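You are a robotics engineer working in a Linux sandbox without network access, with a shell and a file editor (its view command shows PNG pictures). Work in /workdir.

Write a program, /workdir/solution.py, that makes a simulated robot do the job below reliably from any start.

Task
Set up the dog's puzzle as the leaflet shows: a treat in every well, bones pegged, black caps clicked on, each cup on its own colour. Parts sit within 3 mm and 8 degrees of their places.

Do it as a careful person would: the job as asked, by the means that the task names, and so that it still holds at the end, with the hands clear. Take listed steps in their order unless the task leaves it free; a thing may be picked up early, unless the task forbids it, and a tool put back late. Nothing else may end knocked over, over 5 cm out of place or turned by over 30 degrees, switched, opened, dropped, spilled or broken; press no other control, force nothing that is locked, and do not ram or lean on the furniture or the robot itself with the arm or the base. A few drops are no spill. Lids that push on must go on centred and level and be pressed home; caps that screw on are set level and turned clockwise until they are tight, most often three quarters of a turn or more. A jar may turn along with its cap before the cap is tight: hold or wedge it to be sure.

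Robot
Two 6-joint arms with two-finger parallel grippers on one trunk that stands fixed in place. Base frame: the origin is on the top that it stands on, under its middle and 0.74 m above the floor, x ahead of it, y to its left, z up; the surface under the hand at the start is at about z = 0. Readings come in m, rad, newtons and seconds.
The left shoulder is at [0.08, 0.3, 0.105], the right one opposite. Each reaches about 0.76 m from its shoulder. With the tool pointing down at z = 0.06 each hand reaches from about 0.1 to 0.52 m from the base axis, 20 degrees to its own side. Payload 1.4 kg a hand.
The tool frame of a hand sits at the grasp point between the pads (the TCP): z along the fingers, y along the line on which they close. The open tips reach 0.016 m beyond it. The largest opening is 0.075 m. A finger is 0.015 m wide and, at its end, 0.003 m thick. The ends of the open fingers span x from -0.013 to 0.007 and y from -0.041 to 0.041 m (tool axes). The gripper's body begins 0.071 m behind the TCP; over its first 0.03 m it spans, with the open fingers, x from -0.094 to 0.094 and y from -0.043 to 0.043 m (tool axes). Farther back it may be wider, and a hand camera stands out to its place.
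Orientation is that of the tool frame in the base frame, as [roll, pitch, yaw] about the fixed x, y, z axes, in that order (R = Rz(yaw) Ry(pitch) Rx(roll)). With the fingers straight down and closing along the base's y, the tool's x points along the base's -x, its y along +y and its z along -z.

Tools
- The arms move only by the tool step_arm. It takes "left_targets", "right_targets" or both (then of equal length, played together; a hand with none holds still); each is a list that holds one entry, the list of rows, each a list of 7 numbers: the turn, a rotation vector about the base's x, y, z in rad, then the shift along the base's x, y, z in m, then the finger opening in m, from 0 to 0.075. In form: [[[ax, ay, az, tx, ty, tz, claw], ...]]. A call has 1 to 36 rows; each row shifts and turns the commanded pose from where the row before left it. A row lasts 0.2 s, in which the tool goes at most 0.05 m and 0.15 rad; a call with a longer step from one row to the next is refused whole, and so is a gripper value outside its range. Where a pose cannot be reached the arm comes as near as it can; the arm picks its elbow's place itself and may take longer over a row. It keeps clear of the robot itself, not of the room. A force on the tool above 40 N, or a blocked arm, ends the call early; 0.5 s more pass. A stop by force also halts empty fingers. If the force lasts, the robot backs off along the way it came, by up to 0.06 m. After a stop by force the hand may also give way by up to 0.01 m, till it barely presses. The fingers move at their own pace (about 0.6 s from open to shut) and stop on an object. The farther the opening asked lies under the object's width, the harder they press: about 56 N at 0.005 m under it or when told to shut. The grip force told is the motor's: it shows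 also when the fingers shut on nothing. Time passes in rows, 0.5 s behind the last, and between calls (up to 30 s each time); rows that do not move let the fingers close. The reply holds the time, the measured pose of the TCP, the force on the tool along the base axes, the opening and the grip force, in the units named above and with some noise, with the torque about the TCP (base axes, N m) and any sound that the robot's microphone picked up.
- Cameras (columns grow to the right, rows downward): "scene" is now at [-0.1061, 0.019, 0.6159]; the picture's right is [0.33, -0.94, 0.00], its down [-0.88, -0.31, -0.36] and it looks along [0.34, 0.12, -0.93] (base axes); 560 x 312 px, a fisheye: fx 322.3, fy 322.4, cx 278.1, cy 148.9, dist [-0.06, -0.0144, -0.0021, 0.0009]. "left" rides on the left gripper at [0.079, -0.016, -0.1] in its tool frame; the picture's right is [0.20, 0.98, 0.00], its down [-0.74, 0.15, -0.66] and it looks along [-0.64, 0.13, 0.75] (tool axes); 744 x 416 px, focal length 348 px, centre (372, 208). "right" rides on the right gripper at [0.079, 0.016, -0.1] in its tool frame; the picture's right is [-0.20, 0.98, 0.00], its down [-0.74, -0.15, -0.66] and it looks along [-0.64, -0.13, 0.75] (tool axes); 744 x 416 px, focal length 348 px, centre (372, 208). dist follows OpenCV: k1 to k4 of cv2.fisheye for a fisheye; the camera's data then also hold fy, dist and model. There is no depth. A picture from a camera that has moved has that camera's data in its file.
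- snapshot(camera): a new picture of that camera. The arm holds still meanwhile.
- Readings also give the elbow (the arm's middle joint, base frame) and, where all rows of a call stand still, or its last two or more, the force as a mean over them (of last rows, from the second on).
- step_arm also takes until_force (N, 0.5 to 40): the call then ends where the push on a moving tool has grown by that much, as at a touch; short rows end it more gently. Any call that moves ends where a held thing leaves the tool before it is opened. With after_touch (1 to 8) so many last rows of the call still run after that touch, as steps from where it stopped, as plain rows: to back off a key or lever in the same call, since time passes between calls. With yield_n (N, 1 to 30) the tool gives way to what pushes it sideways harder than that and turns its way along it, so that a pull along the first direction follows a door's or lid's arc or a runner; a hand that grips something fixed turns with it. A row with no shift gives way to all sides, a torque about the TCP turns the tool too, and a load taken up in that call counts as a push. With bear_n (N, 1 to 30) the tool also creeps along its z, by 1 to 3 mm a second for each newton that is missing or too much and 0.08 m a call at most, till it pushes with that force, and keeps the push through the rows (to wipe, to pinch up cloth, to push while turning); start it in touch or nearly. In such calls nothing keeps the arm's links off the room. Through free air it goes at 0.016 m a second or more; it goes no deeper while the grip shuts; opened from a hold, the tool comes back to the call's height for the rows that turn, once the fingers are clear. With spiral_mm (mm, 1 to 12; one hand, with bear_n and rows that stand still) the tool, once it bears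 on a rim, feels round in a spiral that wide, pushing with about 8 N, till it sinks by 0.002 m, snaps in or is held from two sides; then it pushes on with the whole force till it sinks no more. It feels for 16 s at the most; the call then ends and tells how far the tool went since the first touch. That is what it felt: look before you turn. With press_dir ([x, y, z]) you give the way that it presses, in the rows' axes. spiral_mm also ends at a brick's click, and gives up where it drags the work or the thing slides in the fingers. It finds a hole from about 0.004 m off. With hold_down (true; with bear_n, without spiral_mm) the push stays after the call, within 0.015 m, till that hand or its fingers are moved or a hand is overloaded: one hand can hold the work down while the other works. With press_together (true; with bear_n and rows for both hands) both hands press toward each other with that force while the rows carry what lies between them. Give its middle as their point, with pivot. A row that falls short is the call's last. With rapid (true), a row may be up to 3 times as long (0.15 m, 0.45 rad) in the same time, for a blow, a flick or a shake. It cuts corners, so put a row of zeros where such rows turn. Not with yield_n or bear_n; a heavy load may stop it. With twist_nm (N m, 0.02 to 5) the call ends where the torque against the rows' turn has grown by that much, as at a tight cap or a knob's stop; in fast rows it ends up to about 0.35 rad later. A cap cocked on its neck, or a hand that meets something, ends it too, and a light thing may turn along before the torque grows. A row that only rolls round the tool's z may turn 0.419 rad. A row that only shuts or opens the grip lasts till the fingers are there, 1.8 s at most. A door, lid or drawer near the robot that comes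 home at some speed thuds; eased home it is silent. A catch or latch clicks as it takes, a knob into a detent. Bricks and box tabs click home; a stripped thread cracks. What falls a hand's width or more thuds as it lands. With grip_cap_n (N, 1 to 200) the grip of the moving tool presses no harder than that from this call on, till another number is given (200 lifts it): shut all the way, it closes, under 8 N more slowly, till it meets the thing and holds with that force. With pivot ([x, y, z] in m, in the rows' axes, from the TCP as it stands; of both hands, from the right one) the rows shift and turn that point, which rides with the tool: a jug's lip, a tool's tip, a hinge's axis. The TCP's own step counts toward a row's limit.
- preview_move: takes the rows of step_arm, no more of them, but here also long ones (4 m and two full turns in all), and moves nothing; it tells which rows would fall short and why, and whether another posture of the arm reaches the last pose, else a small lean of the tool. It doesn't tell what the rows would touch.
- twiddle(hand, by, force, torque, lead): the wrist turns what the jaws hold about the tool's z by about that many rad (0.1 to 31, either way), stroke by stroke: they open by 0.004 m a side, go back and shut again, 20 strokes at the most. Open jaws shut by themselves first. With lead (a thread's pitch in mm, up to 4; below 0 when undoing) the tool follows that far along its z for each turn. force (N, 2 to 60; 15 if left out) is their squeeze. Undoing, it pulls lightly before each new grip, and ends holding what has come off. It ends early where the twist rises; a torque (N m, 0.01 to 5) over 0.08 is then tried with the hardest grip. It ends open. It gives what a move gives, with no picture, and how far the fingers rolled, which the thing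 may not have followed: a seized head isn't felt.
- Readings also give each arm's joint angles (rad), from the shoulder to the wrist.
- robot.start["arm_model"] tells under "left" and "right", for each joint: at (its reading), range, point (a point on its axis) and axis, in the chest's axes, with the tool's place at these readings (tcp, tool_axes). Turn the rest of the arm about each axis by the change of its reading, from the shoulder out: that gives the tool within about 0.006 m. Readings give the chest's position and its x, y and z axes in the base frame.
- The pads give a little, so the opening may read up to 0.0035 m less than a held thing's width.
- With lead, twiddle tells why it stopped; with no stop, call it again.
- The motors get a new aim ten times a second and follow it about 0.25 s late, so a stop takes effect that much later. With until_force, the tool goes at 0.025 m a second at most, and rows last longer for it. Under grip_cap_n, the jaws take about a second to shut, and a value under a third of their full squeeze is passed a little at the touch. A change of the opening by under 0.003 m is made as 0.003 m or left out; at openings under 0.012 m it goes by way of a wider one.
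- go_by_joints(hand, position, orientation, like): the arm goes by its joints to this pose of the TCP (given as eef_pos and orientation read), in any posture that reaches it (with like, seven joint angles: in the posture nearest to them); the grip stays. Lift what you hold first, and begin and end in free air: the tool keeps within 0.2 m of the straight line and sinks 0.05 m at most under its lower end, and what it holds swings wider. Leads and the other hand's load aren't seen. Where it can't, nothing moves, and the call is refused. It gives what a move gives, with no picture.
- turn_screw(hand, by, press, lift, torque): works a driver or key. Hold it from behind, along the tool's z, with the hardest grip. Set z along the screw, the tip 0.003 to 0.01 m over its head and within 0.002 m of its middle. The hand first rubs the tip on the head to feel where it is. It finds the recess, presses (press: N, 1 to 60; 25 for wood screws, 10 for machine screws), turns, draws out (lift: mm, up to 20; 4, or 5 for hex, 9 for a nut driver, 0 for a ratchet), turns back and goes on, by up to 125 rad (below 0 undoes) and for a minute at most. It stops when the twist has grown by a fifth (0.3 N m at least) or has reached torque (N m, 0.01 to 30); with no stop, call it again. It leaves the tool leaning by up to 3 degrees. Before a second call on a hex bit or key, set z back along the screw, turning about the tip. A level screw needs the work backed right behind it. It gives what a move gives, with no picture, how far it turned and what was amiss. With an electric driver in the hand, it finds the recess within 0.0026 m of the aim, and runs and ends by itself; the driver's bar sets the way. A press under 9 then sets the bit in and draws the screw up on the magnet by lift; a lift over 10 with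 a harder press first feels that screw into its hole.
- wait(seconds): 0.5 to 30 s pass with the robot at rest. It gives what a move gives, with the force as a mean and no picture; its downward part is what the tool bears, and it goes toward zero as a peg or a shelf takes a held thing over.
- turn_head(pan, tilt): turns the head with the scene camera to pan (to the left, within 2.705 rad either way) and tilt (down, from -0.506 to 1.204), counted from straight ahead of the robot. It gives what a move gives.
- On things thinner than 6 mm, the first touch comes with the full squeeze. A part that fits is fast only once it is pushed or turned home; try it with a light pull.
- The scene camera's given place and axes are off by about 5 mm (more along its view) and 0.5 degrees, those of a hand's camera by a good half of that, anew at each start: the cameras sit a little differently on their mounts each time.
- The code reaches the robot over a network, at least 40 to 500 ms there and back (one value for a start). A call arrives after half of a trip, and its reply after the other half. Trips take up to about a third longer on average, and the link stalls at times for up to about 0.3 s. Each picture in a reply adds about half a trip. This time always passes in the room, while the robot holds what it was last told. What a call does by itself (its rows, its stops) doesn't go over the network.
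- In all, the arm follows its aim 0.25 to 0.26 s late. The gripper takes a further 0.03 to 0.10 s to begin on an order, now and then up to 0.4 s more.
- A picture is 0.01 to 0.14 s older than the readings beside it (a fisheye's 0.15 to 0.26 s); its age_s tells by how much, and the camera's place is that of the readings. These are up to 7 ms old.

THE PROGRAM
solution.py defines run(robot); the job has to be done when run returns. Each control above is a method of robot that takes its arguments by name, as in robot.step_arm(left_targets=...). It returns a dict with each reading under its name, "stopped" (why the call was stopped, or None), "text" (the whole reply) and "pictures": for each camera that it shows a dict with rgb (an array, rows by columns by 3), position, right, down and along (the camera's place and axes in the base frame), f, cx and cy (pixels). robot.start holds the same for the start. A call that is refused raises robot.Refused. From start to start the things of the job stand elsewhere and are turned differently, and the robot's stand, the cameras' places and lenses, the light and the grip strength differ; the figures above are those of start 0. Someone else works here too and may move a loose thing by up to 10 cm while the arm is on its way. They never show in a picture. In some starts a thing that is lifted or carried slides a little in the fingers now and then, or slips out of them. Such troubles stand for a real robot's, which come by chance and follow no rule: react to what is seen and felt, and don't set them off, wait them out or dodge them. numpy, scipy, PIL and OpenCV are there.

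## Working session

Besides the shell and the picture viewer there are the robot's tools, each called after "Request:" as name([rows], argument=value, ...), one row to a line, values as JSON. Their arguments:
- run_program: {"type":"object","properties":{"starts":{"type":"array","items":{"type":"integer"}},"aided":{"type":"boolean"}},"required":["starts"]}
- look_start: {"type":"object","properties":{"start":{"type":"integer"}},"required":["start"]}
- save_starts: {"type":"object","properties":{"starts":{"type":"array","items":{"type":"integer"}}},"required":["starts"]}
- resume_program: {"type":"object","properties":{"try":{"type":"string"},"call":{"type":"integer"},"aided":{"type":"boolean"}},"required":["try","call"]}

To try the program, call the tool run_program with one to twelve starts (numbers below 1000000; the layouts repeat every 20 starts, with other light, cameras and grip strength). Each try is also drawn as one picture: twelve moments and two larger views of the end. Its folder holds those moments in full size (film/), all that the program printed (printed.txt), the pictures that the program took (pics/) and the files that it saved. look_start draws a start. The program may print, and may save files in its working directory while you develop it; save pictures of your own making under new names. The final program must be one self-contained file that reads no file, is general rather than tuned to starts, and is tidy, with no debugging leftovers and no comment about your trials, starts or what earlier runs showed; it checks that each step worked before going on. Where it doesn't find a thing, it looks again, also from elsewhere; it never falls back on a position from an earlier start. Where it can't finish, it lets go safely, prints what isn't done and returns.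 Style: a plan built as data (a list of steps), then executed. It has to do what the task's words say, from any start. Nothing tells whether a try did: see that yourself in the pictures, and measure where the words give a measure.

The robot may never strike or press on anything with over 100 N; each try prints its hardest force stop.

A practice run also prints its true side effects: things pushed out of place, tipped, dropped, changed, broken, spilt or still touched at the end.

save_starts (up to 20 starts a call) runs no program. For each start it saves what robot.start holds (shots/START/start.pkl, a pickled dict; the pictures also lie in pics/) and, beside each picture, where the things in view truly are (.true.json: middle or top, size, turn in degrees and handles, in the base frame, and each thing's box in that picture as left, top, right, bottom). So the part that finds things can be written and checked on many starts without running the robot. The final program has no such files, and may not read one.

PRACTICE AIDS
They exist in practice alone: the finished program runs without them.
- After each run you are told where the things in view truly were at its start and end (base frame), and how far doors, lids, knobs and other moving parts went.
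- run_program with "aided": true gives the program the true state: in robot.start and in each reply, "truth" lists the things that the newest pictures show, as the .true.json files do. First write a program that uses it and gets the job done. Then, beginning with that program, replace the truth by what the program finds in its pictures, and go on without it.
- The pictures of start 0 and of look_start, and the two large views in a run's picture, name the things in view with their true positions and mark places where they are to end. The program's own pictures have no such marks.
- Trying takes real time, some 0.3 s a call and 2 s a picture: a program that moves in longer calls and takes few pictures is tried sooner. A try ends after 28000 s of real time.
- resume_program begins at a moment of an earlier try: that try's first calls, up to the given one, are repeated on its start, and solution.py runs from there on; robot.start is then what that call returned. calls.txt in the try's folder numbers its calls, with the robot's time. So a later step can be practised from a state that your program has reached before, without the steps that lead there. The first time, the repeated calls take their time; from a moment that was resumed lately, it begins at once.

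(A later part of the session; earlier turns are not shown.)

```bash
cd /workdir; cat src/d_survey.py src/e_room.py
```

```text
# ------------------------------------------------------------------------------ looking around

CELL = 0.002
MAP_X, MAP_Y = np.arange(0.66, -0.07, -CELL), np.arange(0.8, -0.8, -CELL)
MAP = np.stack([*np.meshgrid(MAP_X, MAP_Y, indexing="ij"), np.zeros((len(MAP_X), len(MAP_Y)))], -1)
BALL = unit(np.array([p for p in product((-1, 0, 1), repeat=3) if any(p)], float))


def map_point(column, row, height=0.0):
    return np.array([MAP_X[0] - CELL * row, MAP_Y[0] - CELL * column, height])


def map_cell(point):
    """The row and the column of a point."""
    return tuple(np.clip(np.round(([MAP_X[0], MAP_Y[0]] - point[:2]) / CELL).astype(int), 0, np.array(MAP.shape[:2]) - 1))


def disc(cells):
    return cv2.getStructuringElement(cv2.MORPH_ELLIPSE, (cells, cells))


def smooth(image, metres):
    return cv2.GaussianBlur(image, (0, 0), metres / CELL)


def opened(mask, cells):
    return cv2.morphologyEx(np.uint8(mask), cv2.MORPH_OPEN, disc(cells)) > 0


def grown(mask, cells):
    return cv2.dilate(np.uint8(mask), disc(cells)) > 0


def blobs(mask):
    """The connected parts of a mask as arrays of (column, row), the largest first."""
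    _, labels = cv2.connectedComponents(np.uint8(mask))
    rows, columns = np.nonzero(labels)
    order = np.argsort(labels[rows, columns], kind="stable")
    cuts = np.flatnonzero(np.diff(labels[rows, columns][order])) + 1
    parts = np.split(np.stack([columns, rows], 1)[order], cuts)
    return sorted((part for part in parts if len(part)), key=len, reverse=True)


def from_above(view, height):
    """The picture laid out on a level plane, and which cells of that map the view shows."""
    pixels = view.project(MAP + Z * height)
    ahead = (MAP + Z * height - view.pose[0]) @ view.pose[1][:, 2] > 0.02
    return sample(view.rgb, pixels), view.shows(pixels, border=1) & ahead


def hide_arm(view, hand, q):
    pose, points, _ = links(hand, q)
    base, shoulder, elbow, wrist, palm, _ = points
    bend = elbow + 0.06 * unit(np.cross(np.cross(wrist - elbow, shoulder - elbow), -(wrist - elbow)))
    for a, b in [(base * [1, 1, 0], shoulder), (shoulder, elbow), (elbow, bend), (bend, wrist), (wrist, palm),
                 (palm, carry(pose, [-0.044, 0, -0.09]))]:
        for part in np.linspace(0, 0.75, 4):
            view.hide(np.vstack([a + (b - a) * t + 0.05 * BALL for t in (part, part + 0.25)]))
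    view.hide(carry(pose, list(product((-0.1, 0.11), (-0.055, 0.055), (-0.13, -0.06)))))
    view.hide(carry(pose, [*product((-0.06, 0.02), (-0.07, 0.07), [-0.06]), *product((-0.02, 0.02), (-0.055, 0.055), [0.03])]))


def level_pose(pose, height):
    return np.append(pose[0][:2], height), about_z(heading(pose[1][:, 0]))


def turned_in_view(view, pose, shift, roll=0.0):
    """The pose at which a thing shows shifted by some pixels, and rolled about the line of sight."""
    sight = pose[0] - view.pose[0]
    target = view.on_plane(view.project(pose[0]) + shift, pose[0][2]) - view.pose[0]
    rotation = swing(sight, target) @ turn(roll * unit(sight))
    return view.pose[0] + rotation @ sight, rotation @ pose[1]


def find_board(view):
    """The board's rough pose and the colours of its rings, or None."""
    rgb, seen = from_above(view, BOARD_TOP)
    blue = blobs(opened(seen & (likeness(to_hsv(rgb), "blue") > 0.5), 3))
    if not blue or len(blue[0]) * CELL**2 < 1.5 * BOARD_HALF.prod():
        return None
    corners = np.array([map_point(*c, BOARD_TOP) for c in cv2.boxPoints(cv2.minAreaRect(np.float32(blue[0])))])
    short = min(corners[1] - corners[0], corners[2] - corners[1], key=norm)
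    annulus = np.vstack([r * level(np.arange(16) * np.pi / 8) for r in (0.017, 0.022)])
    options = []
    for yaw in (heading(short), heading(-short)):
        pose = corners.mean(0), about_z(yaw)
        hsv = sample(view.hsv, view.project(carry(pose, np.array(RINGS)[:, None] + annulus)))
        match = np.array([likeness(hsv, colour).mean(1) for colour in CUP_COLOURS])
        order = max(permutations(range(4)), key=lambda p: match[p, range(4)].sum())
        options.append((match[order, range(4)].sum(), pose, [CUP_COLOURS[i] for i in order]))
    return max(options, key=lambda option: option[0])[1:]


def fit_board(view, outline, pose, information, span, rolls=(0.0,)):
    """Fits the board, which may show up to span pixels off."""
    options = []
    for roll in rolls:
        shifts, scores = search_shifts(view, outline, turned_in_view(view, pose, 0, roll), span, max(2.0, span / 24))
        options.append((scores.max(), turned_in_view(view, pose, shifts[scores.argmax()], roll)))
    start = max(options, key=lambda option: option[0])[1]
    reaches = (12, 8, 5, 3, 2, 2) if view.fisheye is None else (4, 3, 2, 2)
    return fit_outline([view], outline, start, information, reaches, prior=pose)


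def filled(cells):
    """The mask of the hull of some map cells."""
    return cv2.fillConvexPoly(np.zeros(MAP.shape[:2], np.uint8), cv2.convexHull(np.int32(cells)), 1) > 0


def within(box, points, margin=0.0):
    """Which points lie over a box (pose, half sizes)."""
    return (np.abs(carry(inverse(box[0]), points))[..., :2] < box[1][:2] + margin).all(-1)


def board_box(board):
    return shifted(board, -Z * BOARD_TOP / 2), np.append(BOARD_HALF, BOARD_TOP / 2)


class Table:
    """What stays on the table: the mat, the leaflet and other clutter, read from head camera views."""
    CLUTTER_HEIGHT, LEAFLET_LEAN = 0.1, 0.38

    def __init__(self, views, board):
        rgb, seen = from_above(views[0], MAT_TOP / 2)
        for view in views[1:]:
            other, also = from_above(view, MAT_TOP / 2)
            rgb, seen = np.where(seen[..., None], rgb, other), seen | also
        hsv = to_hsv(smooth(rgb, 0.002))
        wood, grey, white = (seen & (likeness(hsv, colour) > 0.5) for colour in ("wood", "mat", "white"))
        self.top = filled(np.vstack([b for b in blobs(opened(wood, 9)) if len(b) > 6000]))
        trunk = TRUNK.distances(MAP.reshape(-1, 3) + Z * 0.03, floor=-1)
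        self.trunk = trunk.reshape(seen.shape) < 0.004
        self.mat = self.fit_mat(grown(opened(grey, 7), 5) & grown(opened(wood, 5), 5) & ~grown(self.trunk, 15), board)
        logs = np.log(smooth(rgb, 0.002) + 12)
        grain = np.abs(logs - smooth(logs, 0.008))
        tint = np.abs((logs - smooth(logs, 0.008)) @ [1, -1, 0])
        odd = (np.abs((hsv[..., 0] - np.median(hsv[wood, 0]) + 180) % 360 - 180) > 7.5) | (hsv[..., 1] < 0.16)
        odd |= (grain[..., 1] > 0.13) | (smooth(tint, 0.003) > 0.035)
        odd &= self.top & seen & ~within(self.mat, MAP, 0.004) & ~grown(self.trunk, 15)
        free = views[0].seen_from(views[0].pose)
        for kind, pose, score in spot_large_parts(free, self.top, self.mat, CUPS.values(), False):
            if score > 0.6:
                free.hide(carry(pose, kind.shape.corners), margin=2)
        odd &= from_above(free, MAT_TOP / 2)[1] | ~from_above(views[0], MAT_TOP / 2)[1]
        self.boxes, self.columns, self.clutter = [self.mat], [], np.zeros_like(seen)
        for cells in blobs(opened(smooth(np.float32(odd), 0.007) > 0.5, 19)):
            if len(cells) * CELL**2 > 0.005:
                self.add_clutter(cells, white[cells[:, 1], cells[:, 0]].mean() > 0.5)

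    @staticmethod
    def fit_mat(border, board):
        """The rectangle round the board whose sides pass through most of the border cells."""
        local, options = carry(inverse(board), MAP[border]), []
        for yaw in np.arange(-0.3, 0.3, 0.004):
            sides, votes = [], 0
            for axis, sign in product((0, 1), (-1, 1)):
                counts, bounds = np.histogram(sign * local @ about_z(yaw)[:, axis], np.arange(BOARD_HALF[axis], 0.55, CELL))
                counts = np.convolve(counts, [1, 2, 2, 2, 1], "same")
                sides.append(sign * (bounds[counts.argmax()] + CELL / 2))
                votes += counts.max()
            options.append((votes, yaw, np.reshape(sides, (2, 2))))
        _, yaw, sides = max(options, key=lambda option: option[0])
        axes = board[1] @ about_z(yaw)
        return (board[0] * [1, 1, 0] + axes[:, :2] @ sides.mean(1), axes), np.append(np.ptp(sides, axis=1) / 2, MAT_TOP)

    def add_clutter(self, cells, is_white):
        mask = filled(cells)
        self.clutter |= mask
        local = carry(inverse(self.mat[0]), MAP[cells[:, 1], cells[:, 0]])
        near = np.percentile(local[:, 0], 1)
        foot = local[local[:, 0] < near + 0.04, 1]
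        if is_white and near > 0.1 and np.ptp(foot) > 0.2:
            half = np.array([0.08, np.ptp(foot) / 2 + 0.005, 0.3])
            axes = self.mat[0][1] @ about_y(self.LEAFLET_LEAN)
            middle = carry(self.mat[0], [near, (foot.min() + foot.max()) / 2, 0])
            self.boxes.append(((middle + axes @ (half * [1, 0, 0.9]), axes), half))
        else:
            depth = cv2.distanceTransform(np.uint8(mask), cv2.DIST_L2, 3)[::8, ::8] * CELL
            for point, inward in zip(MAP[::8, ::8][depth > 0.005], depth[depth > 0.005]):
                self.columns.append([*point[:2], 0.011, min(0.025 + 2.2 * inward, self.CLUTTER_HEIGHT), True])

    def heights(self, point, board, margin=0.0):
        """The heights of the surfaces that may lie under a point known to within the margin."""
        found = []
        for box, height in ((board_box(board), BOARD_TOP), (self.mat, MAT_TOP)):
            if within(box, point, margin):
                found.append(height)
            if within(box, point, -margin):
                return found
        return found + [0.0]


def standing_out(channel, size, radius, spare=1):
    """By how much each spot of a map exceeds its surroundings all round, but for some spare directions."""
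    steps = np.round(level(np.arange(12) * np.pi / 6)[:, :2] * radius / CELL).astype(int)
    around = np.array([np.roll(blurred, step, (0, 1)) for blurred in [smooth(channel, 0.003)] for step in steps])
    return np.maximum(smooth(channel, size) - np.sort(around, axis=0)[-1 - spare], 0)


def spot_small_parts(view, allowed):
    """Treats by their red core or pale body, caps as dark spots, pegs as orange ones: (kind, point, score)."""
    rgb, seen = from_above(view, 0.024)
    red, green, blue = np.log(np.moveaxis(rgb, -1, 0) + 12)
    middle, wide = to_hsv(smooth(rgb, 0.003)), to_hsv(smooth(rgb, 0.006))
    pale = np.minimum(green, green - 2 * (0.4 - red + blue))
    core = standing_out(red - green, 0.002, 0.01) * likeness(wide, "warm")
    body = standing_out(pale, 0.005, 0.023) * likeness(wide, "warm")
    orange = standing_out(red - (green + blue) / 2, 0.005, 0.022, 2) * likeness(middle, "orange")
    evidence = {TREAT: core / 0.2 + body / 0.5 - np.maximum(orange - 0.3, 0) * 8,
                CAP: standing_out(-np.maximum.reduce([red, green, blue]), 0.005, 0.025) * likeness(middle, "black") / 0.5,
                PEG: orange / 0.45}
    for kind, score in evidence.items():
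        peaks = (score >= cv2.dilate(score, disc(15))) & (score > 0.12) & allowed & ~grown(~seen, 7)
        for row, column in np.argwhere(peaks):
            yield kind, map_point(column, row, 0.024), np.tanh(score[row, column])


def attitudes(kind, fallen):
    """Ways in which a part may rest on a level surface."""
    if not kind.round:
        return [about_z(a) @ about_y(flip) for a in np.arange(24) * np.pi / 12 for flip in (0, np.pi)[:1 + fallen]]
    sides = [lying(kind, a) for a in np.arange(6 if kind.reversible else 12) * np.pi / 6]
    return [np.eye(3)] + (sides + [about_y(np.pi)][kind.reversible:] if fallen else [])


def seeds(cells, area):
    """The middle of a patch and, if it is larger than one part, points spread over it."""
    found = [cells.mean(0)]
    for _ in range(min(int(1.5 * len(cells) * CELL**2 / area), 8) if len(cells) * CELL**2 > area else 0):
        far = cells[norm(cells[:, None] - np.array(found)).min(1).argmax()]
        found.append(cells[norm(cells - far) * CELL < 0.8 * np.sqrt(area)].mean(0))
    return [map_point(*seed, MAT_TOP) for seed in found]


def spot_large_parts(view, allowed, mat, kinds, fallen):
    """Cups and bones, by their outline at patches of their colour: (kind, pose, score)."""
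    rgb, seen = from_above(view, 0.024)
    hsv = to_hsv(rgb)
    pale = min(1.4 * np.median(hsv[within(mat, MAP) & seen, 2]), 0.85)
    for kind in kinds:
        coloured = (likeness(hsv, kind.shape.colour) > 0.5) & (hsv[..., 2] > pale * (kind is BONE))
        for cells in blobs(opened(allowed & seen & coloured, 9))[:5]:
            for centre in seeds(cells, 0.007 if kind is BONE else 0.0035):
                span, options = norm(view.project(centre + 0.026 * X) - view.project(centre)), []
                for axes in attitudes(kind, fallen):
                    pose = resting(kind, centre, axes)
                    shifts, scores = search_shifts(view, kind.shape, pose, span, span / 8)
                    position = view.on_plane(view.project(pose[0]) + shifts[scores.argmax()], pose[0][2])
                    options.append((kind, (position, axes), scores.max()))
                for _, pose, _ in sorted(options, key=lambda option: -option[2])[:3]:
                    pose = fit_outline([view], kind.shape, pose, spread(0.01, 0.01, 0.001, 0.01, 0.01, 0.2), (4, 3, 2)).pose
                    options.append((kind, pose, search_shifts(view, kind.shape, pose, 0)[1][0]))
                yield max(options, key=lambda option: option[2])


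def overlap(a, b):
    """Whether two parts are too near each other to be both there."""
    return norm((a.pose[0] - b.pose[0])[:2]) < 0.4 * (a.kind.width + b.kind.width) + 0.024 * (a.kind is b.kind is BONE)


def spot_parts(view, table, board, seated, untouched):
    """Everything in a view that may be a loose part. Once parts have been handled, they may have fallen anywhere."""
    allowed = ~grown(~table.top, 25) & ~table.trunk & grown(~table.clutter, 5)
    if untouched:
        allowed &= ~within(board_box(board), MAP, -0.004)
    found = [(kind, (point - Z * 0.004, np.eye(3)), score) for kind, point, score in spot_small_parts(view, allowed)]
    found += spot_large_parts(view, allowed & ~table.clutter, table.mat, [BONE, *CUPS.values()], not untouched)
    fringe, parts = grown(table.clutter, 9), []
    for kind, pose, score in sorted(found, key=lambda spot: -spot[2]):
        pixel = view.project(pose[0])
        ground = max(table.heights(pose[0], board)[0], MAT_TOP * within(table.mat, pose[0], 0.015))
        part = Part(kind, (view.on_plane(pixel, resting(kind, Z * ground, pose[1])[0][2]), pose[1]), score)
        if fringe[map_cell(view.on_plane(pixel, MAT_TOP / 2))] and kind not in CUPS.values():
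            part.score *= 0.4
        is_ring = kind not in (TREAT, PEG) and norm(carry(board, RINGS) - view.on_plane(pixel, BOARD_TOP)).min() < RING_RADIUS
        if not is_ring and not any(overlap(part, other) for other in parts if other.kind is kind):
            parts.append(part)
    free = view.seen_from(view.pose)
    for part in seated:
        free.hide(carry(part.pose, part.kind.shape.corners), margin=1)
    parts = [part for part in parts if free.shows(view.project(part.pose[0]), border=1)]
    for kind in (*CUPS.values(), PEG, BONE, TREAT, CAP):
        missing = KIT[kind] - sum(part.kind is kind for part in seated)
        for part in sorted((part for part in parts if part.kind is kind), key=lambda part: -part.score):
            if not free.shows(view.project(part.pose[0]), border=1):
                part.score *= 0.3
            elif missing <= 0:
                part.score = 0.4 + (part.score - 0.4) * (0.1 if part.score > 0.4 else 1)
            elif part.score > 0.45:
                missing -= 1
                free.hide(carry(part.pose, kind.shape.corners), margin=1)
    return [part for part in parts if part.score > 0.15]


# --------------------------------------------------------------------------------- looking closely

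def refined(view, kind, pose, loose=0.0):
    """Fits a resting part; a loose one may lie higher or lower, and lean more."""
    lean = 0.03 + 0.3 * loose
    prior = spread(0.01, 0.01, 0.001 + 0.004 * loose, lean, lean, 0.2)
    fit = fit_outline([view], kind.shape, pose, prior, (5, 3, 2, 2))
    axes = axes_along(fit.pose[1][:, 2]) if kind.round else fit.pose[1]
    return Part(kind, (fit.pose[0], axes), fit.score * min(1, fit.count / 40))


def measure(view, guess, span, table, board):
    """The best fit of a part that lies within span of the guess, in any way in which it may rest."""
    kind, centre = guess.kind, guess.pose[0]
    pixel, reach = view.project(centre), span * view.focal[0] / norm(centre - view.pose[0])

    def placed(axes, ground):
        height = resting(kind, Z * ground, axes)[0][2]
        shifts, scores = search_shifts(view, kind.shape, (view.on_plane(pixel, height), axes), reach, max(2.5, reach / 12))
        return scores.max(), (view.on_plane(pixel + shifts[scores.argmax()], height), axes)

    def fitted(pose, loose):
        part = refined(view, kind, pose, loose)
        lowest = carry(part.pose, kind.shape.corners)[:, 2].min()
        afloat = min(abs(lowest - height) for height in table.heights(part.pose[0], board, 0.005 + kind.width * loose))
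        part.score -= 0.08 * loose + 0.15 * (afloat > 0.004)
        return part

    def best_of(ways, count, loose):
        options = sorted((placed(axes, ground) for axes, ground in ways), key=lambda option: -option[0])
        return [fitted(pose, loose) for _, pose in options[:count]]

    grounds = table.heights(centre, board, span + kind.width / 2)
    parts = best_of(product(attitudes(kind, True), grounds), 7, 0.0)
    if guess.doubt < 0.004:
        parts += best_of([(guess.pose[1], carry(guess.pose, kind.shape.corners)[:, 2].min())], 1, float(guess.tilt > 0.1))
    if len(grounds) > 1 or grounds[0] == BOARD_TOP:
        base = np.eye(3) if kind.round else max(parts, key=lambda part: part.score).pose[1]
        leaning = [turn(level(a) * lean) @ base for a in np.arange(8) * np.pi / 4 for lean in ((0.25, 0.5) if kind.round else (0.12, 0.25))]
        parts += best_of(product(leaning, grounds), 5, 1.0)
    log('   options', *['%.2f t%d z%d' % (p.score, np.degrees(p.tilt), p.pose[0][2] * 1000) for p in parts])  #D
    return max(parts, key=lambda part: part.score)


def well_is_filled(view, seat, rim):
    """Whether a well shows the warm colour of a treat's top, which may lie in deep shade."""
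    points = carry(seat, np.vstack([r * level(np.arange(16) * np.pi / 8) for r in (0.002, 0.004, 0.006, 0.008)]) + Z * TREAT.half)
    rays = view.pose[0] - points
    mouth = points + rays * (rim - points[:, 2:]) / rays[:, 2:]
    pixels = view.project(points[norm((mouth - seat[0])[:, :2]) < WELL_RADIUS - 0.002])
    pixels = pixels[view.shows(pixels)]
    if len(pixels) < 8:
        return False
    red, _, blue = sample(view.rgb, pixels).T + 6
    log('   well', len(pixels), np.percentile(red / blue, [10, 25, 50, 90]).round(2).tolist(), int(red.mean()))  #D
    return np.percentile(red / blue, 25) > 1.3


def measure_held(view, mount, part):
    """The fit of a held part in the tool's frame."""
    view = view.seen_from(mount)
    shifts, scores = search_shifts(view, part.kind.shape, part.pose, 24)
    shift = shifts[(scores * (1 - norm(shifts) / 150)).argmax()]
    start = part.pose[0] + view.pose[1][:, :2] @ shift * norm(part.pose[0] - mount[0]) / view.focal[0]
    fit = fit_outline([view], part.kind.shape, (start, part.pose[1]), spread(0.002, 0.0005, 0.0015, 0.04, 0.1, 0.06),
                      (6, 4, 3, 2, 2), prior=part.pose)
    return Part(part.kind, fit.pose, fit.score)


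# ------------------------------------------------------------------------------- keeping clear

def strewn(corners, spacing):
    """Points along a chain of corners."""
    corners = np.array(corners, float)
    return np.vstack([np.linspace(a, b, int(norm(b - a) / spacing) + 2) for a, b in zip(corners, corners[1:])])


SHADOW_ROOM = 0.004     # the least room that is reckoned round a thing which may not be there
FAR_TIP, FAR_KINK = BACK_TIP * [0, 1, 1] - X * 0.0079, BACK_KINK * [0, 1, 1] - X * 0.029
FINGER_POINTS = np.vstack([strewn(edge, 0.008) for edge in (
    [PAD_ROOT_NEAR, PAD_TIP_NEAR, PAD_TIP_FAR, PAD_ROOT_FAR],
    [BACK_HEEL, BACK_ROOT, BACK_KINK, BACK_TIP, FAR_TIP, FAR_KINK, BACK_ROOT - X * 0.058, BACK_HEEL - X * 0.065],
    [(BACK_TIP + FAR_TIP) / 2, (BACK_KINK + FAR_KINK) / 2, BACK_ROOT - X * 0.03])])
BODY_POINTS = np.array([*product(np.linspace(-0.094, 0.01, 6), np.linspace(-0.06, 0.06, 6), [-0.071]),
                        *product((-0.096, -0.044, 0.012), (-0.06, 0.0, 0.06), [-0.1]),
                        *product((0.062, 0.096), (-0.032, 0.0, 0.032), (-0.087, -0.122)),
                        *product((-0.09, 0.03), (-0.04, 0.04), (-0.16, -0.2))])


def hand_points(gap):
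    return np.vstack([on_finger(FINGER_POINTS, 1, gap), on_finger(FINGER_POINTS, -1, gap), BODY_POINTS])


def to_segment(points, a, b):
    along = np.clip((points - a) @ (b - a) / ((b - a) @ (b - a)), 0, 1)
    return norm(points - a - along[..., None] * (b - a))


def outside(*excesses):
    """Distance to a solid from how far a point lies beyond each of its bounds; below 0 inside."""
    return np.sqrt(sum(np.maximum(e, 0) ** 2 for e in excesses)) + np.minimum(np.maximum.reduce(excesses), 0)


@dataclass
class Room:
    """What stands in the way: columns (as of a part), boxes (pose, half sizes) and rods (a, b, radius)."""
    columns: np.ndarray
    boxes: list
    rods: list

    def distances(self, points, floor=0.0):
        nearest = points[:, 2] - floor
        for pose, half in self.boxes:
            nearest = np.minimum(nearest, outside(*(np.abs(carry(inverse(pose), points)) - half).T))
        for a, b, radius in self.rods:
            nearest = np.minimum(nearest, to_segment(points, a, b) - radius)
        reach = 0.04 + self.columns[:, 2:3]
        near = self.columns[((self.columns[:, :2] + reach > points[:, :2].min(0))
                             & (self.columns[:, :2] - reach < points[:, :2].max(0))).all(1)]
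        low = points[:, 2] < near[:, 3].max(initial=-1) + 0.04
        if low.any():
            x, y, z = points[low].T[:, :, None]
            gaps = outside(np.hypot(x - near[:, 0], y - near[:, 1]) - near[:, 2], z - near[:, 3])
            gaps = np.where(near[:, 4], gaps, np.maximum(gaps, SHADOW_ROOM))
            nearest[low] = np.minimum(nearest[low], gaps.min(1))
        return nearest


TRUNK = Room(np.zeros((0, 5)), [((arm_base(hand) * [1, 1, 0], np.eye(3)), np.array([0.033, 0.105, 0.053])) for hand in SIDE],
             [(np.zeros(3), Z * 0.01, 0.055), (Z * 0.05, np.array([-0.128, 0.0, 0.5]), 0.035)]
             + [(arm_base(hand) * [1, 1, 0], arm_base(hand), 0.04) for hand in SIDE])


def room_to_spare(room, arm, q, points):
    """The distances from points of the tool to the room, and to the robot as its own readings place it."""
    read_pose, joints, _ = links(arm.hand, q)
    own = carry(read_pose, points)
    return np.minimum.reduce([room.distances(carry(arm.calibration.tool(q), points)), TRUNK.distances(own, floor=-1),
                              to_segment(own, joints[1], joints[2]) - 0.047])
```

```bash
cd /workdir; cat src/f_moves.py; sed -n 1,260p src/g_job.py
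```

```text
# --------------------------------------------------------------------------- grasps and routes

FINGER_PLAY = 0.012
RISE = 0.04


class Grasps:
    """The ways to grip a kind: tool poses in the part's frame, by grasp and by spin round its axis."""
    SOFT_MARGINS = np.array([0.3, 0.3, 0.5, 0.25, 0.3, 0.35])

    def __init__(self, kind):
        options = []
        for pitch in np.radians(range(-140, 141, 10) if kind.round else range(-20, 41, 10)):
            axes = tool_axes(0, pitch)
            drop = max(axes[2] @ (PAD - corner) for corner in (PAD_TIP_NEAR, PAD_TIP_FAR))
            height = kind.floor + drop if abs(pitch) < 1.7 else kind.waist
            options.append((Z * height - axes @ PAD, axes, kind.width, 0.4 * min(abs(pitch - 0.15), 1.0) ** 2))
        for side in (1, -1) if kind in (TREAT, CAP) else ():
            axes = about_x(side * np.pi / 2)
            options.append((-axes @ PAD, axes, 2 * kind.half, 0.2))
        points, axes, widths, costs = map(np.array, zip(*options))
        spins = np.array([about_z(a) for a in np.arange(24) * np.pi / 12])
        self.points, self.axes = np.einsum("sij,gj->gsi", spins, points), spins @ axes[:, None]
        self.widths, self.costs = widths, costs
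        if not kind.round:
            self.points, self.axes = self.points.reshape(-1, 1, 3), self.axes.reshape(-1, 1, 3, 3)
            self.widths, self.costs = widths.repeat(24), costs.repeat(24)

    def strains(self, arm, pose, rise):
        """How awkward each grasp and spin is for the arm, at the part and above it; inf if out of reach."""
        points, axes = carry(pose, self.points), pose[1] @ self.axes
        lean = np.arccos(np.clip(-axes[..., 2, 2], -1, 1))
        cost = np.where(lean < 1.1, 0.5 * lean**2 + 6 * axes[..., 2, 1] ** 2, np.inf)
        values = arm.calibration.values
        for up in (0, rise):
            q = solve_joints(arm.hand, (points + Z * up - values[Calibration.STAND], axes)) - values[Calibration.ZERO]
            margins = joint_margins(q)
            cost += np.where(margins.min(-1) > 0.09, (np.maximum(1 - margins / self.SOFT_MARGINS, 0) ** 2).sum(-1), np.inf)
            cost += 0.04 * np.nan_to_num(q[..., 5]) ** 2
        if norm(arm.pose[0] - pose[0]) < 0.08 and arm.held is None:
            cost -= 0.4 * (np.einsum("...ij,ij", axes, arm.pose[1]) > 1 + 2 * np.cos(0.3))
        return cost


GRASPS = {kind: Grasps(kind) for kind in KIT}


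def backed_off(tool, distance):
    """The tool pose moved away from a part, halfway between straight up and back along the fingers."""
    return shifted(tool, unit(Z - tool[1][:, 2]) * distance)


def crowding(arm, room, tool, gap, rise):
    """How tight the room is for the open hand at a pose and on its way there; inf if too tight."""
    points, cost = hand_points(gap), 0.0
    is_finger = points[:, 2] > -0.03
    for pose in (tool, shifted(tool, Z * 0.005), backed_off(tool, RISE / 2), backed_off(tool, RISE), shifted(tool, Z * rise)):
        q = arm.joints(pose)
        if q is None:
            return np.inf
        spare = room_to_spare(room, arm, q, points)
        fingers, body = spare[is_finger].min(), spare[~is_finger].min()
        if fingers < 0.0015 or body < SHADOW_ROOM:
            return np.inf
        cost = max(cost, 4 * max(1 - fingers / 0.008, 0) ** 2 * (pose is not tool) + 2.5 * max(1 - body / 0.022, 0) ** 2)
    return cost


class Station:
    """A pose at which a part is to be taken or left, and how well each grasp does there."""

    def __init__(self, kind, pose, room, rise=RISE, step=None):
        self.grasps, self.pose, self.room, self.rise, self.step = GRASPS[kind], pose, room, rise, step
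        self.known = {}

    def strains(self, arm):
        if arm not in self.known:
            self.known[arm] = self.grasps.strains(arm, self.pose, self.rise)
        return self.known[arm]

    def hold(self, arm, grasp):
        """The cost and the tool pose of the best spin."""
        if (arm, grasp) not in self.known:
            best, strains = (np.inf, None), self.strains(arm)[grasp]
            for spin in np.argsort(strains):
                if strains[spin] >= best[0]:
                    break
                tool = chain(self.pose, (self.grasps.points[grasp, spin], self.grasps.axes[grasp, spin]))
                cost = strains[spin] + crowding(arm, self.room, tool, self.grasps.widths[grasp] + FINGER_PLAY, self.rise)
                best = min(best, (cost, tool), key=lambda option: option[0])
            self.known[arm, grasp] = best
        return self.known[arm, grasp]


@dataclass
class Move:
    """Taking a part at one station and leaving it at another."""
    cost: float = np.inf
    arm: Arm = None
    grasp: int = 0
    source: Station = None
    goal: Station = None

    @property
    def take(self):
        return self.source.hold(self.arm, self.grasp)[1]

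    @property
    def leave(self):
        return self.goal.hold(self.arm, self.grasp)[1]

    @property
    def width(self):
        return self.source.grasps.widths[self.grasp]


def cheapest(moves):
    return min(moves, key=lambda move: move.cost, default=Move())


def least_strains(arm, source, goal):
    return source.strains(arm).min(1) + goal.strains(arm).min(1) + source.grasps.costs


def best_move(arms, source, goal):
    best = Move()
    for arm in arms:
        bounds = least_strains(arm, source, goal)
        for grasp in np.argsort(bounds):
            if bounds[grasp] >= best.cost:
                break
            cost = source.grasps.costs[grasp] + source.hold(arm, grasp)[0]
            if cost < best.cost:
                best = cheapest([best, Move(cost + goal.hold(arm, grasp)[0], arm, grasp, source, goal)])
    return best


def best_relay(arms, sources, stopovers, goal):
    """The first of the best two moves by way of a stopover, with the cost of both."""
    def bound(a, b):
        return min(least_strains(arm, a, b).min() for arm in arms)

    options = sorted(((bound(source, stop) + bound(stop, goal) + toll, toll, source, stop)
                      for source in sources for stop, toll in stopovers), key=lambda option: option[0])
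    best = Move()
    for least, toll, source, stop in options[:40]:
        if least >= best.cost - 0.3:
            break
        first = best_move(arms, source, stop)
        if first.cost < best.cost:
            first.cost += best_move(arms, stop, goal).cost + toll
            best = cheapest([best, first])
    return best


def tucked(arm, bearing, radius=0.27, height=0.2, lean=0.33):
    """The joints with the hand drawn in and up; the bearing counts outward from straight ahead."""
    yaw = bearing * SIDE[arm.hand]
    return arm.joints((arm_base(arm.hand) * [1, 1, 0] + level(yaw) * radius + Z * height, tool_axes(yaw, lean)))


def ways_out(arm, q):
    """Chains of stops that lead up and away from a posture."""
    position, axes = arm.calibration.tool(q)
    across = level(heading(position - arm_base(arm.hand)) - np.pi / 2)
    raised = (arm.joints((position + Z * 0.05, turn(across * lean) @ axes), 0.05) for lean in np.arange(0, 0.7, 0.1))
    raised = [stop for stop in raised if stop is not None][:1]
    bearing = max(-q[0], -1.4)
    tucks = [tucked(arm, bearing), tucked(arm, bearing, 0.35, 0.23, 0.7)]
    return [[], raised] + [way + [tuck] for tuck in tucks if tuck is not None for way in ([], raised)]


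def route(arm, goal, room, points):
    """The stops of a short way to the goal's joints that keeps the tool's points well clear."""
    def spare(q):
        return room_to_spare(room, arm, q, points).min()

    def leg(a, b):
        key = a.tobytes() + b.tobytes()
        if key not in legs:
            length = np.abs(a - b) @ [0.3, 0.3, 0.3, 0.2, 0.15, 0.08]
            spares = np.array([spare(q) for q in np.linspace(a, b, int(length / 0.02) + 3)[1:]])
            legs[key] = (length + 0.03 + 0.5 * (np.maximum(1 - spares / 0.03, 0) ** 2).sum()
                         + 100 * (spares.min() < least))
        return legs[key]

    def cost(stops):
        return sum(map(leg, [arm.q] + stops, stops))

    legs, least = {}, min(0.008, spare(arm.q) - 0.002, spare(goal) - 0.002)
    best = [goal]
    if cost(best) > 0.25:
        best = min((out + back[::-1] + [goal] for out in ways_out(arm, arm.q) for back in ways_out(arm, goal)), key=cost)
    if cost(best) > 100:
        raise NoWay(f"the {arm.hand} arm has no free way")
    return best


# ------------------------------------------------------------------------------------ the plan

@dataclass(eq=False)
class Step:
    """One part and its seat, which is given in the board's frame."""
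    name: str
    kind: Kind
    seat: np.ndarray
    entry: float            # how far above its seat the part meets the board or what is on it
    push: float = 0.0       # N to bring it home
    fall: float = 0.0       # how far it sinks by itself when it is let go
    sunk: float = 0.0       # how much of its height is then out of sight
    bone: "Step" = None     # the bone that it goes on or through
    snapped: bool = False
    done: bool = False


def make_plan(ring_colours):
    """The leaflet's steps, in its order."""
    wells = sorted([(well, 0.0) for well in BONE_WELLS] + [(ring, COLLAR_HEIGHT) for ring in RINGS], key=lambda w: (-w[0][0], w[0][1]))
    treats = [Step(f"treat {i}", TREAT, well - Z * 0.012, entry=0.021 + rim, fall=0.018 + rim)
              for i, (well, rim) in enumerate(wells, 1)]
    bones = [Step(f"bone {i}", BONE, post + Z * 0.012, entry=POST_HEIGHT, push=4.0) for i, post in enumerate(POSTS, 1)]
    caps = [Step(f"cap {i}", CAP, post + Z * 0.034, entry=0.011, push=20.0, bone=bone)
            for i, (post, bone) in enumerate(zip(POSTS, bones), 1)]
    pegs = [Step(f"peg {i}", PEG, hole + Z * 0.0075, entry=0.0185, push=4.0, sunk=0.018, bone=bone)
            for i, (hole, bone) in enumerate(zip(PEG_HOLES, bones), 1)]
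    cups = [Step(f"{colour} cup", CUPS[colour], RINGS[ring_colours.index(colour)] + Z * 0.021, entry=COLLAR_HEIGHT, push=3.0, sunk=0.005)
            for colour in CUP_COLOURS]
    return treats + bones + caps + pegs + cups


# ------------------------------------------------------------------------------------- the job

class Job:
    PARKED, ACROSS = 2.35, -0.45    # the arms' bearings for the head camera's pictures
    HOVER = 0.012
    SURE = 0.4                      # the score of a fit that can be trusted
    ATTEMPTS = 10

    def __init__(self, robot):
        self.robot = robot
        self.arms = [Arm(robot, hand) for hand in SIDE]
        self.board = self.outline = self.table = self.head = None
        self.plan, self.loose, self.refuted, self.calibrated = [], [], [], []
        self.move = None            # the move for which a part was last taken
        self.stale = True           # whether things may have moved since the last survey

    # What is where

    def seat(self, step, board=None):
        return chain(board or self.board, (step.seat, np.eye(3)))

    def seated(self):
        return [Part(step.kind, self.seat(step), doubt=0.0) for step in self.plan if step.done]

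    def room(self, without=None):
        fixtures = [(post, POST_RADIUS, POST_HEIGHT) for post in POSTS] + [(ring, COLLAR_RADIUS, COLLAR_HEIGHT) for ring in RINGS]
        columns = [[*carry(self.board, foot)[:2], radius, BOARD_TOP + height, True] for foot, radius, height in fixtures]
        others = [part for part in self.loose if part.score > 0.3 and not (without and overlap(part, without))]
        for part in self.seated() + others:
            columns += part.columns()
        return Room(np.array(columns + self.table.columns), self.table.boxes + [board_box(self.board)], [])

    def head_view(self, bearing):
        for arm in self.arms:
            self.park(arm, bearing)
        self.robot.wait(seconds=0.5)
        view = View(self.robot.snapshot(camera="scene")["pictures"]["scene"], self.head)
        for arm in self.arms:
            hide_arm(view, arm.hand, arm.q)
        return view

    def survey(self, thorough=False):
        """Finds the board and the loose parts with the head camera."""
        if self.table is None:
            self.robot.turn_head(pan=0.0, tilt=1.05)
        views = [self.head_view(bearing) for bearing in (self.ACROSS, self.PARKED)[not thorough:]][::-1]
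        if self.table is None:
            self.learn_table(views)
            views = [view.seen_from(self.head) for view in views]
        else:
            self.find_board_again(views[0])
        self.loose, self.stale = [], False
        for part in sorted((part for view in views for part in self.spot(view)), key=lambda part: -part.score):
            if not any(overlap(part, other) for other in self.loose if other.kind is part.kind):
                self.loose.append(part)
        keep('survey', views[0], self.loose, self)  #D

    def learn_table(self, views):
        found = find_board(views[0])
        if found is None:
            raise Trouble("the board is not in view")
        self.outline = board_outline(found[1])
        fit = fit_board(views[0], self.outline, found[0], spread(0.02, 0.02, 0.006, 0.009, 0.009, 0.1), 10, (-0.04, 0, 0.04))
        self.board = level_pose(fit.pose, BOARD_TOP)
        self.head = camera_seen(views[0], fit, self.board)[0]
        self.table = Table([view.seen_from(self.head) for view in views], self.board)
        self.plan = make_plan(found[1])
        log('board', self.board[0] * 1000, np.degrees(heading(self.board[1][:, 0])), fit.score)  #D

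    def find_board_again(self, view):
        """Follows the board if it has been shifted."""
        view, prior = self.without_parts(view), spread(0.05, 0.05, 0.0005, 0.003, 0.003, 0.2)
        here = fit_board(view, self.outline, self.board, prior, 4)
        if here.score < self.SURE:
            there = fit_board(view, self.outline, self.board, prior, 64, np.arange(-0.4, 0.41, 0.05))
            here = max(here, there, key=lambda fit: fit.score)
        d = difference(here.pose, self.board); log(' board again %.2f' % here.score, d[:3] * 1000, np.degrees(d[3:]))  #D
        if here.score > self.SURE and norm(carry(here.pose, POSTS + RINGS) - carry(self.board, POSTS + RINGS)).max() > 0.003:
            self.board = level_pose(here.pose, BOARD_TOP)

    def spot(self, view):
        """The parts that a view may show; a spot where a close look found nothing counts for less."""
        parts = spot_parts(view, self.table, self.board, self.seated(), untouched=self.move is None)
        for part in parts:
            part.score *= 0.5 ** sum(overlap(part, other) and part.kind is other.kind for other in self.refuted)
        return parts

    def search(self, kind):
        """Looks over the table with the hand cameras, first at doubtful spots, till a part of this kind shows."""
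        hints = sorted((part for part in self.loose if part.kind is kind), key=lambda part: -part.score)
        grid = MAP[::20, ::20][(self.table.top & ~self.table.trunk)[::20, ::20]]
        grid = grid[(np.minimum(*(norm(grid - arm_base(hand)) for hand in SIDE)) < 0.56) & (grid[:, 0] > 0)]
        targets = np.vstack([part.pose[0] for part in hints] + sorted(grid, key=lambda point: norm(point - self.board[0])))
        while len(targets):
            target, targets = targets[0], targets[1:]
            arm = self.nearest_arm(target)
            q = self.viewpoint(arm, target, 0.22)
            if q is None:
                continue
            self.use(arm)
            try:
                self.travel(arm, q)
            except NoWay:
                continue
            view = arm.look()
            spots = sorted((part for part in self.spot(view) if part.kind is kind and norm(part.pose[0] - view.pose[0]) < 0.4),
                           key=lambda part: -part.score)
            keep('survey', view, spots, self)  #D
            for spot in spots[:4]:
                part = measure(view, spot, 0.012, self.table, self.board)
                log('  search %.2f %.2f' % (spot.score, part.score), part.pose[0] * 1000)  #D
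                if part.score > self.SURE and not any(overlap(part, other) for other in self.seated() if other.kind is kind):
                    self.loose = [other for other in self.loose if not overlap(part, other)] + [part]
                    return
            targets = targets[~view.shows(view.project(targets), border=30) | (norm(targets - view.pose[0]) > 0.33)]

    # Getting about

    def travel(self, arm, goal, without=None):
        """Takes an arm by a free way to a pose or to joint angles."""
        q = arm.joints(goal) if isinstance(goal, tuple) else goal
        if q is None:
            raise NoWay(f"a pose is out of the {arm.hand} arm's reach")
        points = hand_points(max(arm.gap, arm.opening))
        if arm.held:
            corners = arm.held.kind.shape.corners
            points = np.vstack([points, carry(arm.held.pose, corners[::len(corners) // 60])])
        arm.sweep(route(arm, q, self.room(without), points))

    def park(self, arm, bearing=PARKED):
        goal = tucked(arm, bearing, 0.3, 0.21)
        if np.abs(goal - arm.q).max() < 0.06:
            return
        if self.table is None:
            arm.sweep([tucked(arm, -arm.q[0]), goal])
        else:
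            self.travel(arm, goal)

    def use(self, arm):
        """Gets the other arm out of the way, and this one calibrated."""
        for other in self.arms:
            if other is not arm:
                self.park(other)
        if arm not in self.calibrated:
            self.calibrate(arm)
            self.calibrated.append(arm)

    def viewpoints(self, arm, target, distances):
        """Postures from which the hand camera looks at a point: (joints, distance)."""
        room, points = self.room(), hand_points(FULL_GAP)
        eye, camera_axes = arm.calibration.mount
        for yaw, lean in product(np.arange(-1.5, 1.6, 0.375), np.arange(-0.2, 0.9, 0.2)):
            axes = tool_axes(heading(target - arm_base(arm.hand)) + yaw, lean)
            for distance in distances:
                pose = target - axes @ (eye + camera_axes @ unit(Z - 0.2 * Y) * distance), axes
                q = arm.joints(pose, 0.15)
                if q is not None and q[0] < 1.9 and pose[0][2] > 0.12 and room_to_spare(room, arm, q, points).min() > 0.04:
                    yield q, distance
                    break

    def viewpoint(self, arm, target, least=0.17):
        """The joints for a close look at a point, or None."""
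        options = self.viewpoints(arm, target, np.arange(least, 0.42, 0.02))
        return min(options, key=lambda option: option[1] + 0.02 * abs(option[0][5]), default=[None])[0]

    def nearest_arm(self, point):
        return min(self.arms, key=lambda arm: norm(point - arm_base(arm.hand)))

    def calibrate(self, arm):
        """Looks at the board from the postures that tell most about the arm."""
        calibration = arm.calibration
        options = list(self.viewpoints(arm, self.board[0], np.arange(0.22, 0.6, 0.04)))

        def gain(option):
            slopes, noise = calibration.slopes(option[0]), calibration.SCATTER * (1 + (option[1] / 0.3) ** 4)
            return np.linalg.slogdet(noise + slopes @ np.linalg.solve(calibration.information, slopes.T))[1] \
                - np.linalg.slogdet(noise)[1]

        for attempt in range(14):
            seen = len(calibration.sightings)
            if seen == 7 or not options:
                break
            option = max(options, key=gain if seen else lambda option: -option[1])
            options = [other for other in options if other is not option]
            arm.opening = (FULL_GAP, 0.03)[attempt % 2]
            self.travel(arm, option[0])
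            view = arm.look()
            arm.fit_mount(view)
            view.pose = chain(arm.pose, calibration.mount)
            fit = fit_board(self.without_parts(view), self.outline, self.board, spread(*[0.03] * 3, *[0.1] * 3),
                            72 if seen < 2 else 30, np.arange(-0.09, 0.1, 0.03))
            if fit.score > 0.35:
                calibration.sightings.append((arm.q, *camera_seen(view, fit, self.board)))
                calibration.update()
            log(' calib', arm.hand, '%.2f' % fit.score, difference(fit.pose, self.board)[:3] * 1000)  #D
        if len(calibration.sightings) < 4:
            raise Trouble(f"the {arm.hand} camera doesn't make out the board")

    def without_parts(self, view, but=None):
        """The view with the seated parts masked; for a look at one of them, only those that stand higher."""
        view = view.seen_from(view.pose)
        for step in self.plan:
            if step.done and step is not but and step.kind not in (TREAT, BONE if but else None):
                view.hide(carry(self.seat(step), step.kind.shape.corners), margin=3)
        return view

    # Choosing a move

    def stations(self, part):
        flips = (0, np.pi) if part.kind.reversible and part.tilt > 1 else (0,)
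        return [Station(part.kind, (part.pose[0], part.pose[1] @ about_x(flip)), self.room(part)) for flip in flips]

    def goal(self, step, part=None):
        """The station where the step's part is let go."""
        return Station(step.kind, shifted(self.seat(step), Z * step.fall), self.room(part), step.entry - step.fall + self.HOVER, step)

    def free_spots(self, kind, without):
        """Flat places with room for a part and the hand round it."""
        room, radius = self.room(without), norm(kind.shape.corners[:, :2]).max()
        room.boxes = room.boxes[1:]
        spots = MAP[::15, ::15][(~grown(~self.table.top | self.table.clutter, 51))[::15, ::15]]
        spots = spots[(spots[:, 0] > 0.1) & (within(self.table.mat, spots, -radius - 0.015) | ~within(self.table.mat, spots, radius + 0.02))]
        spots[:, 2] = MAT_TOP * within(self.table.mat, spots)
        return [spot for spot in spots if min(r.distances(spot[None] + Z * 0.005, floor=-1)[0] for r in (room, TRUNK)) > radius + 0.022]

    def stopovers(self, part, axes_options):
```

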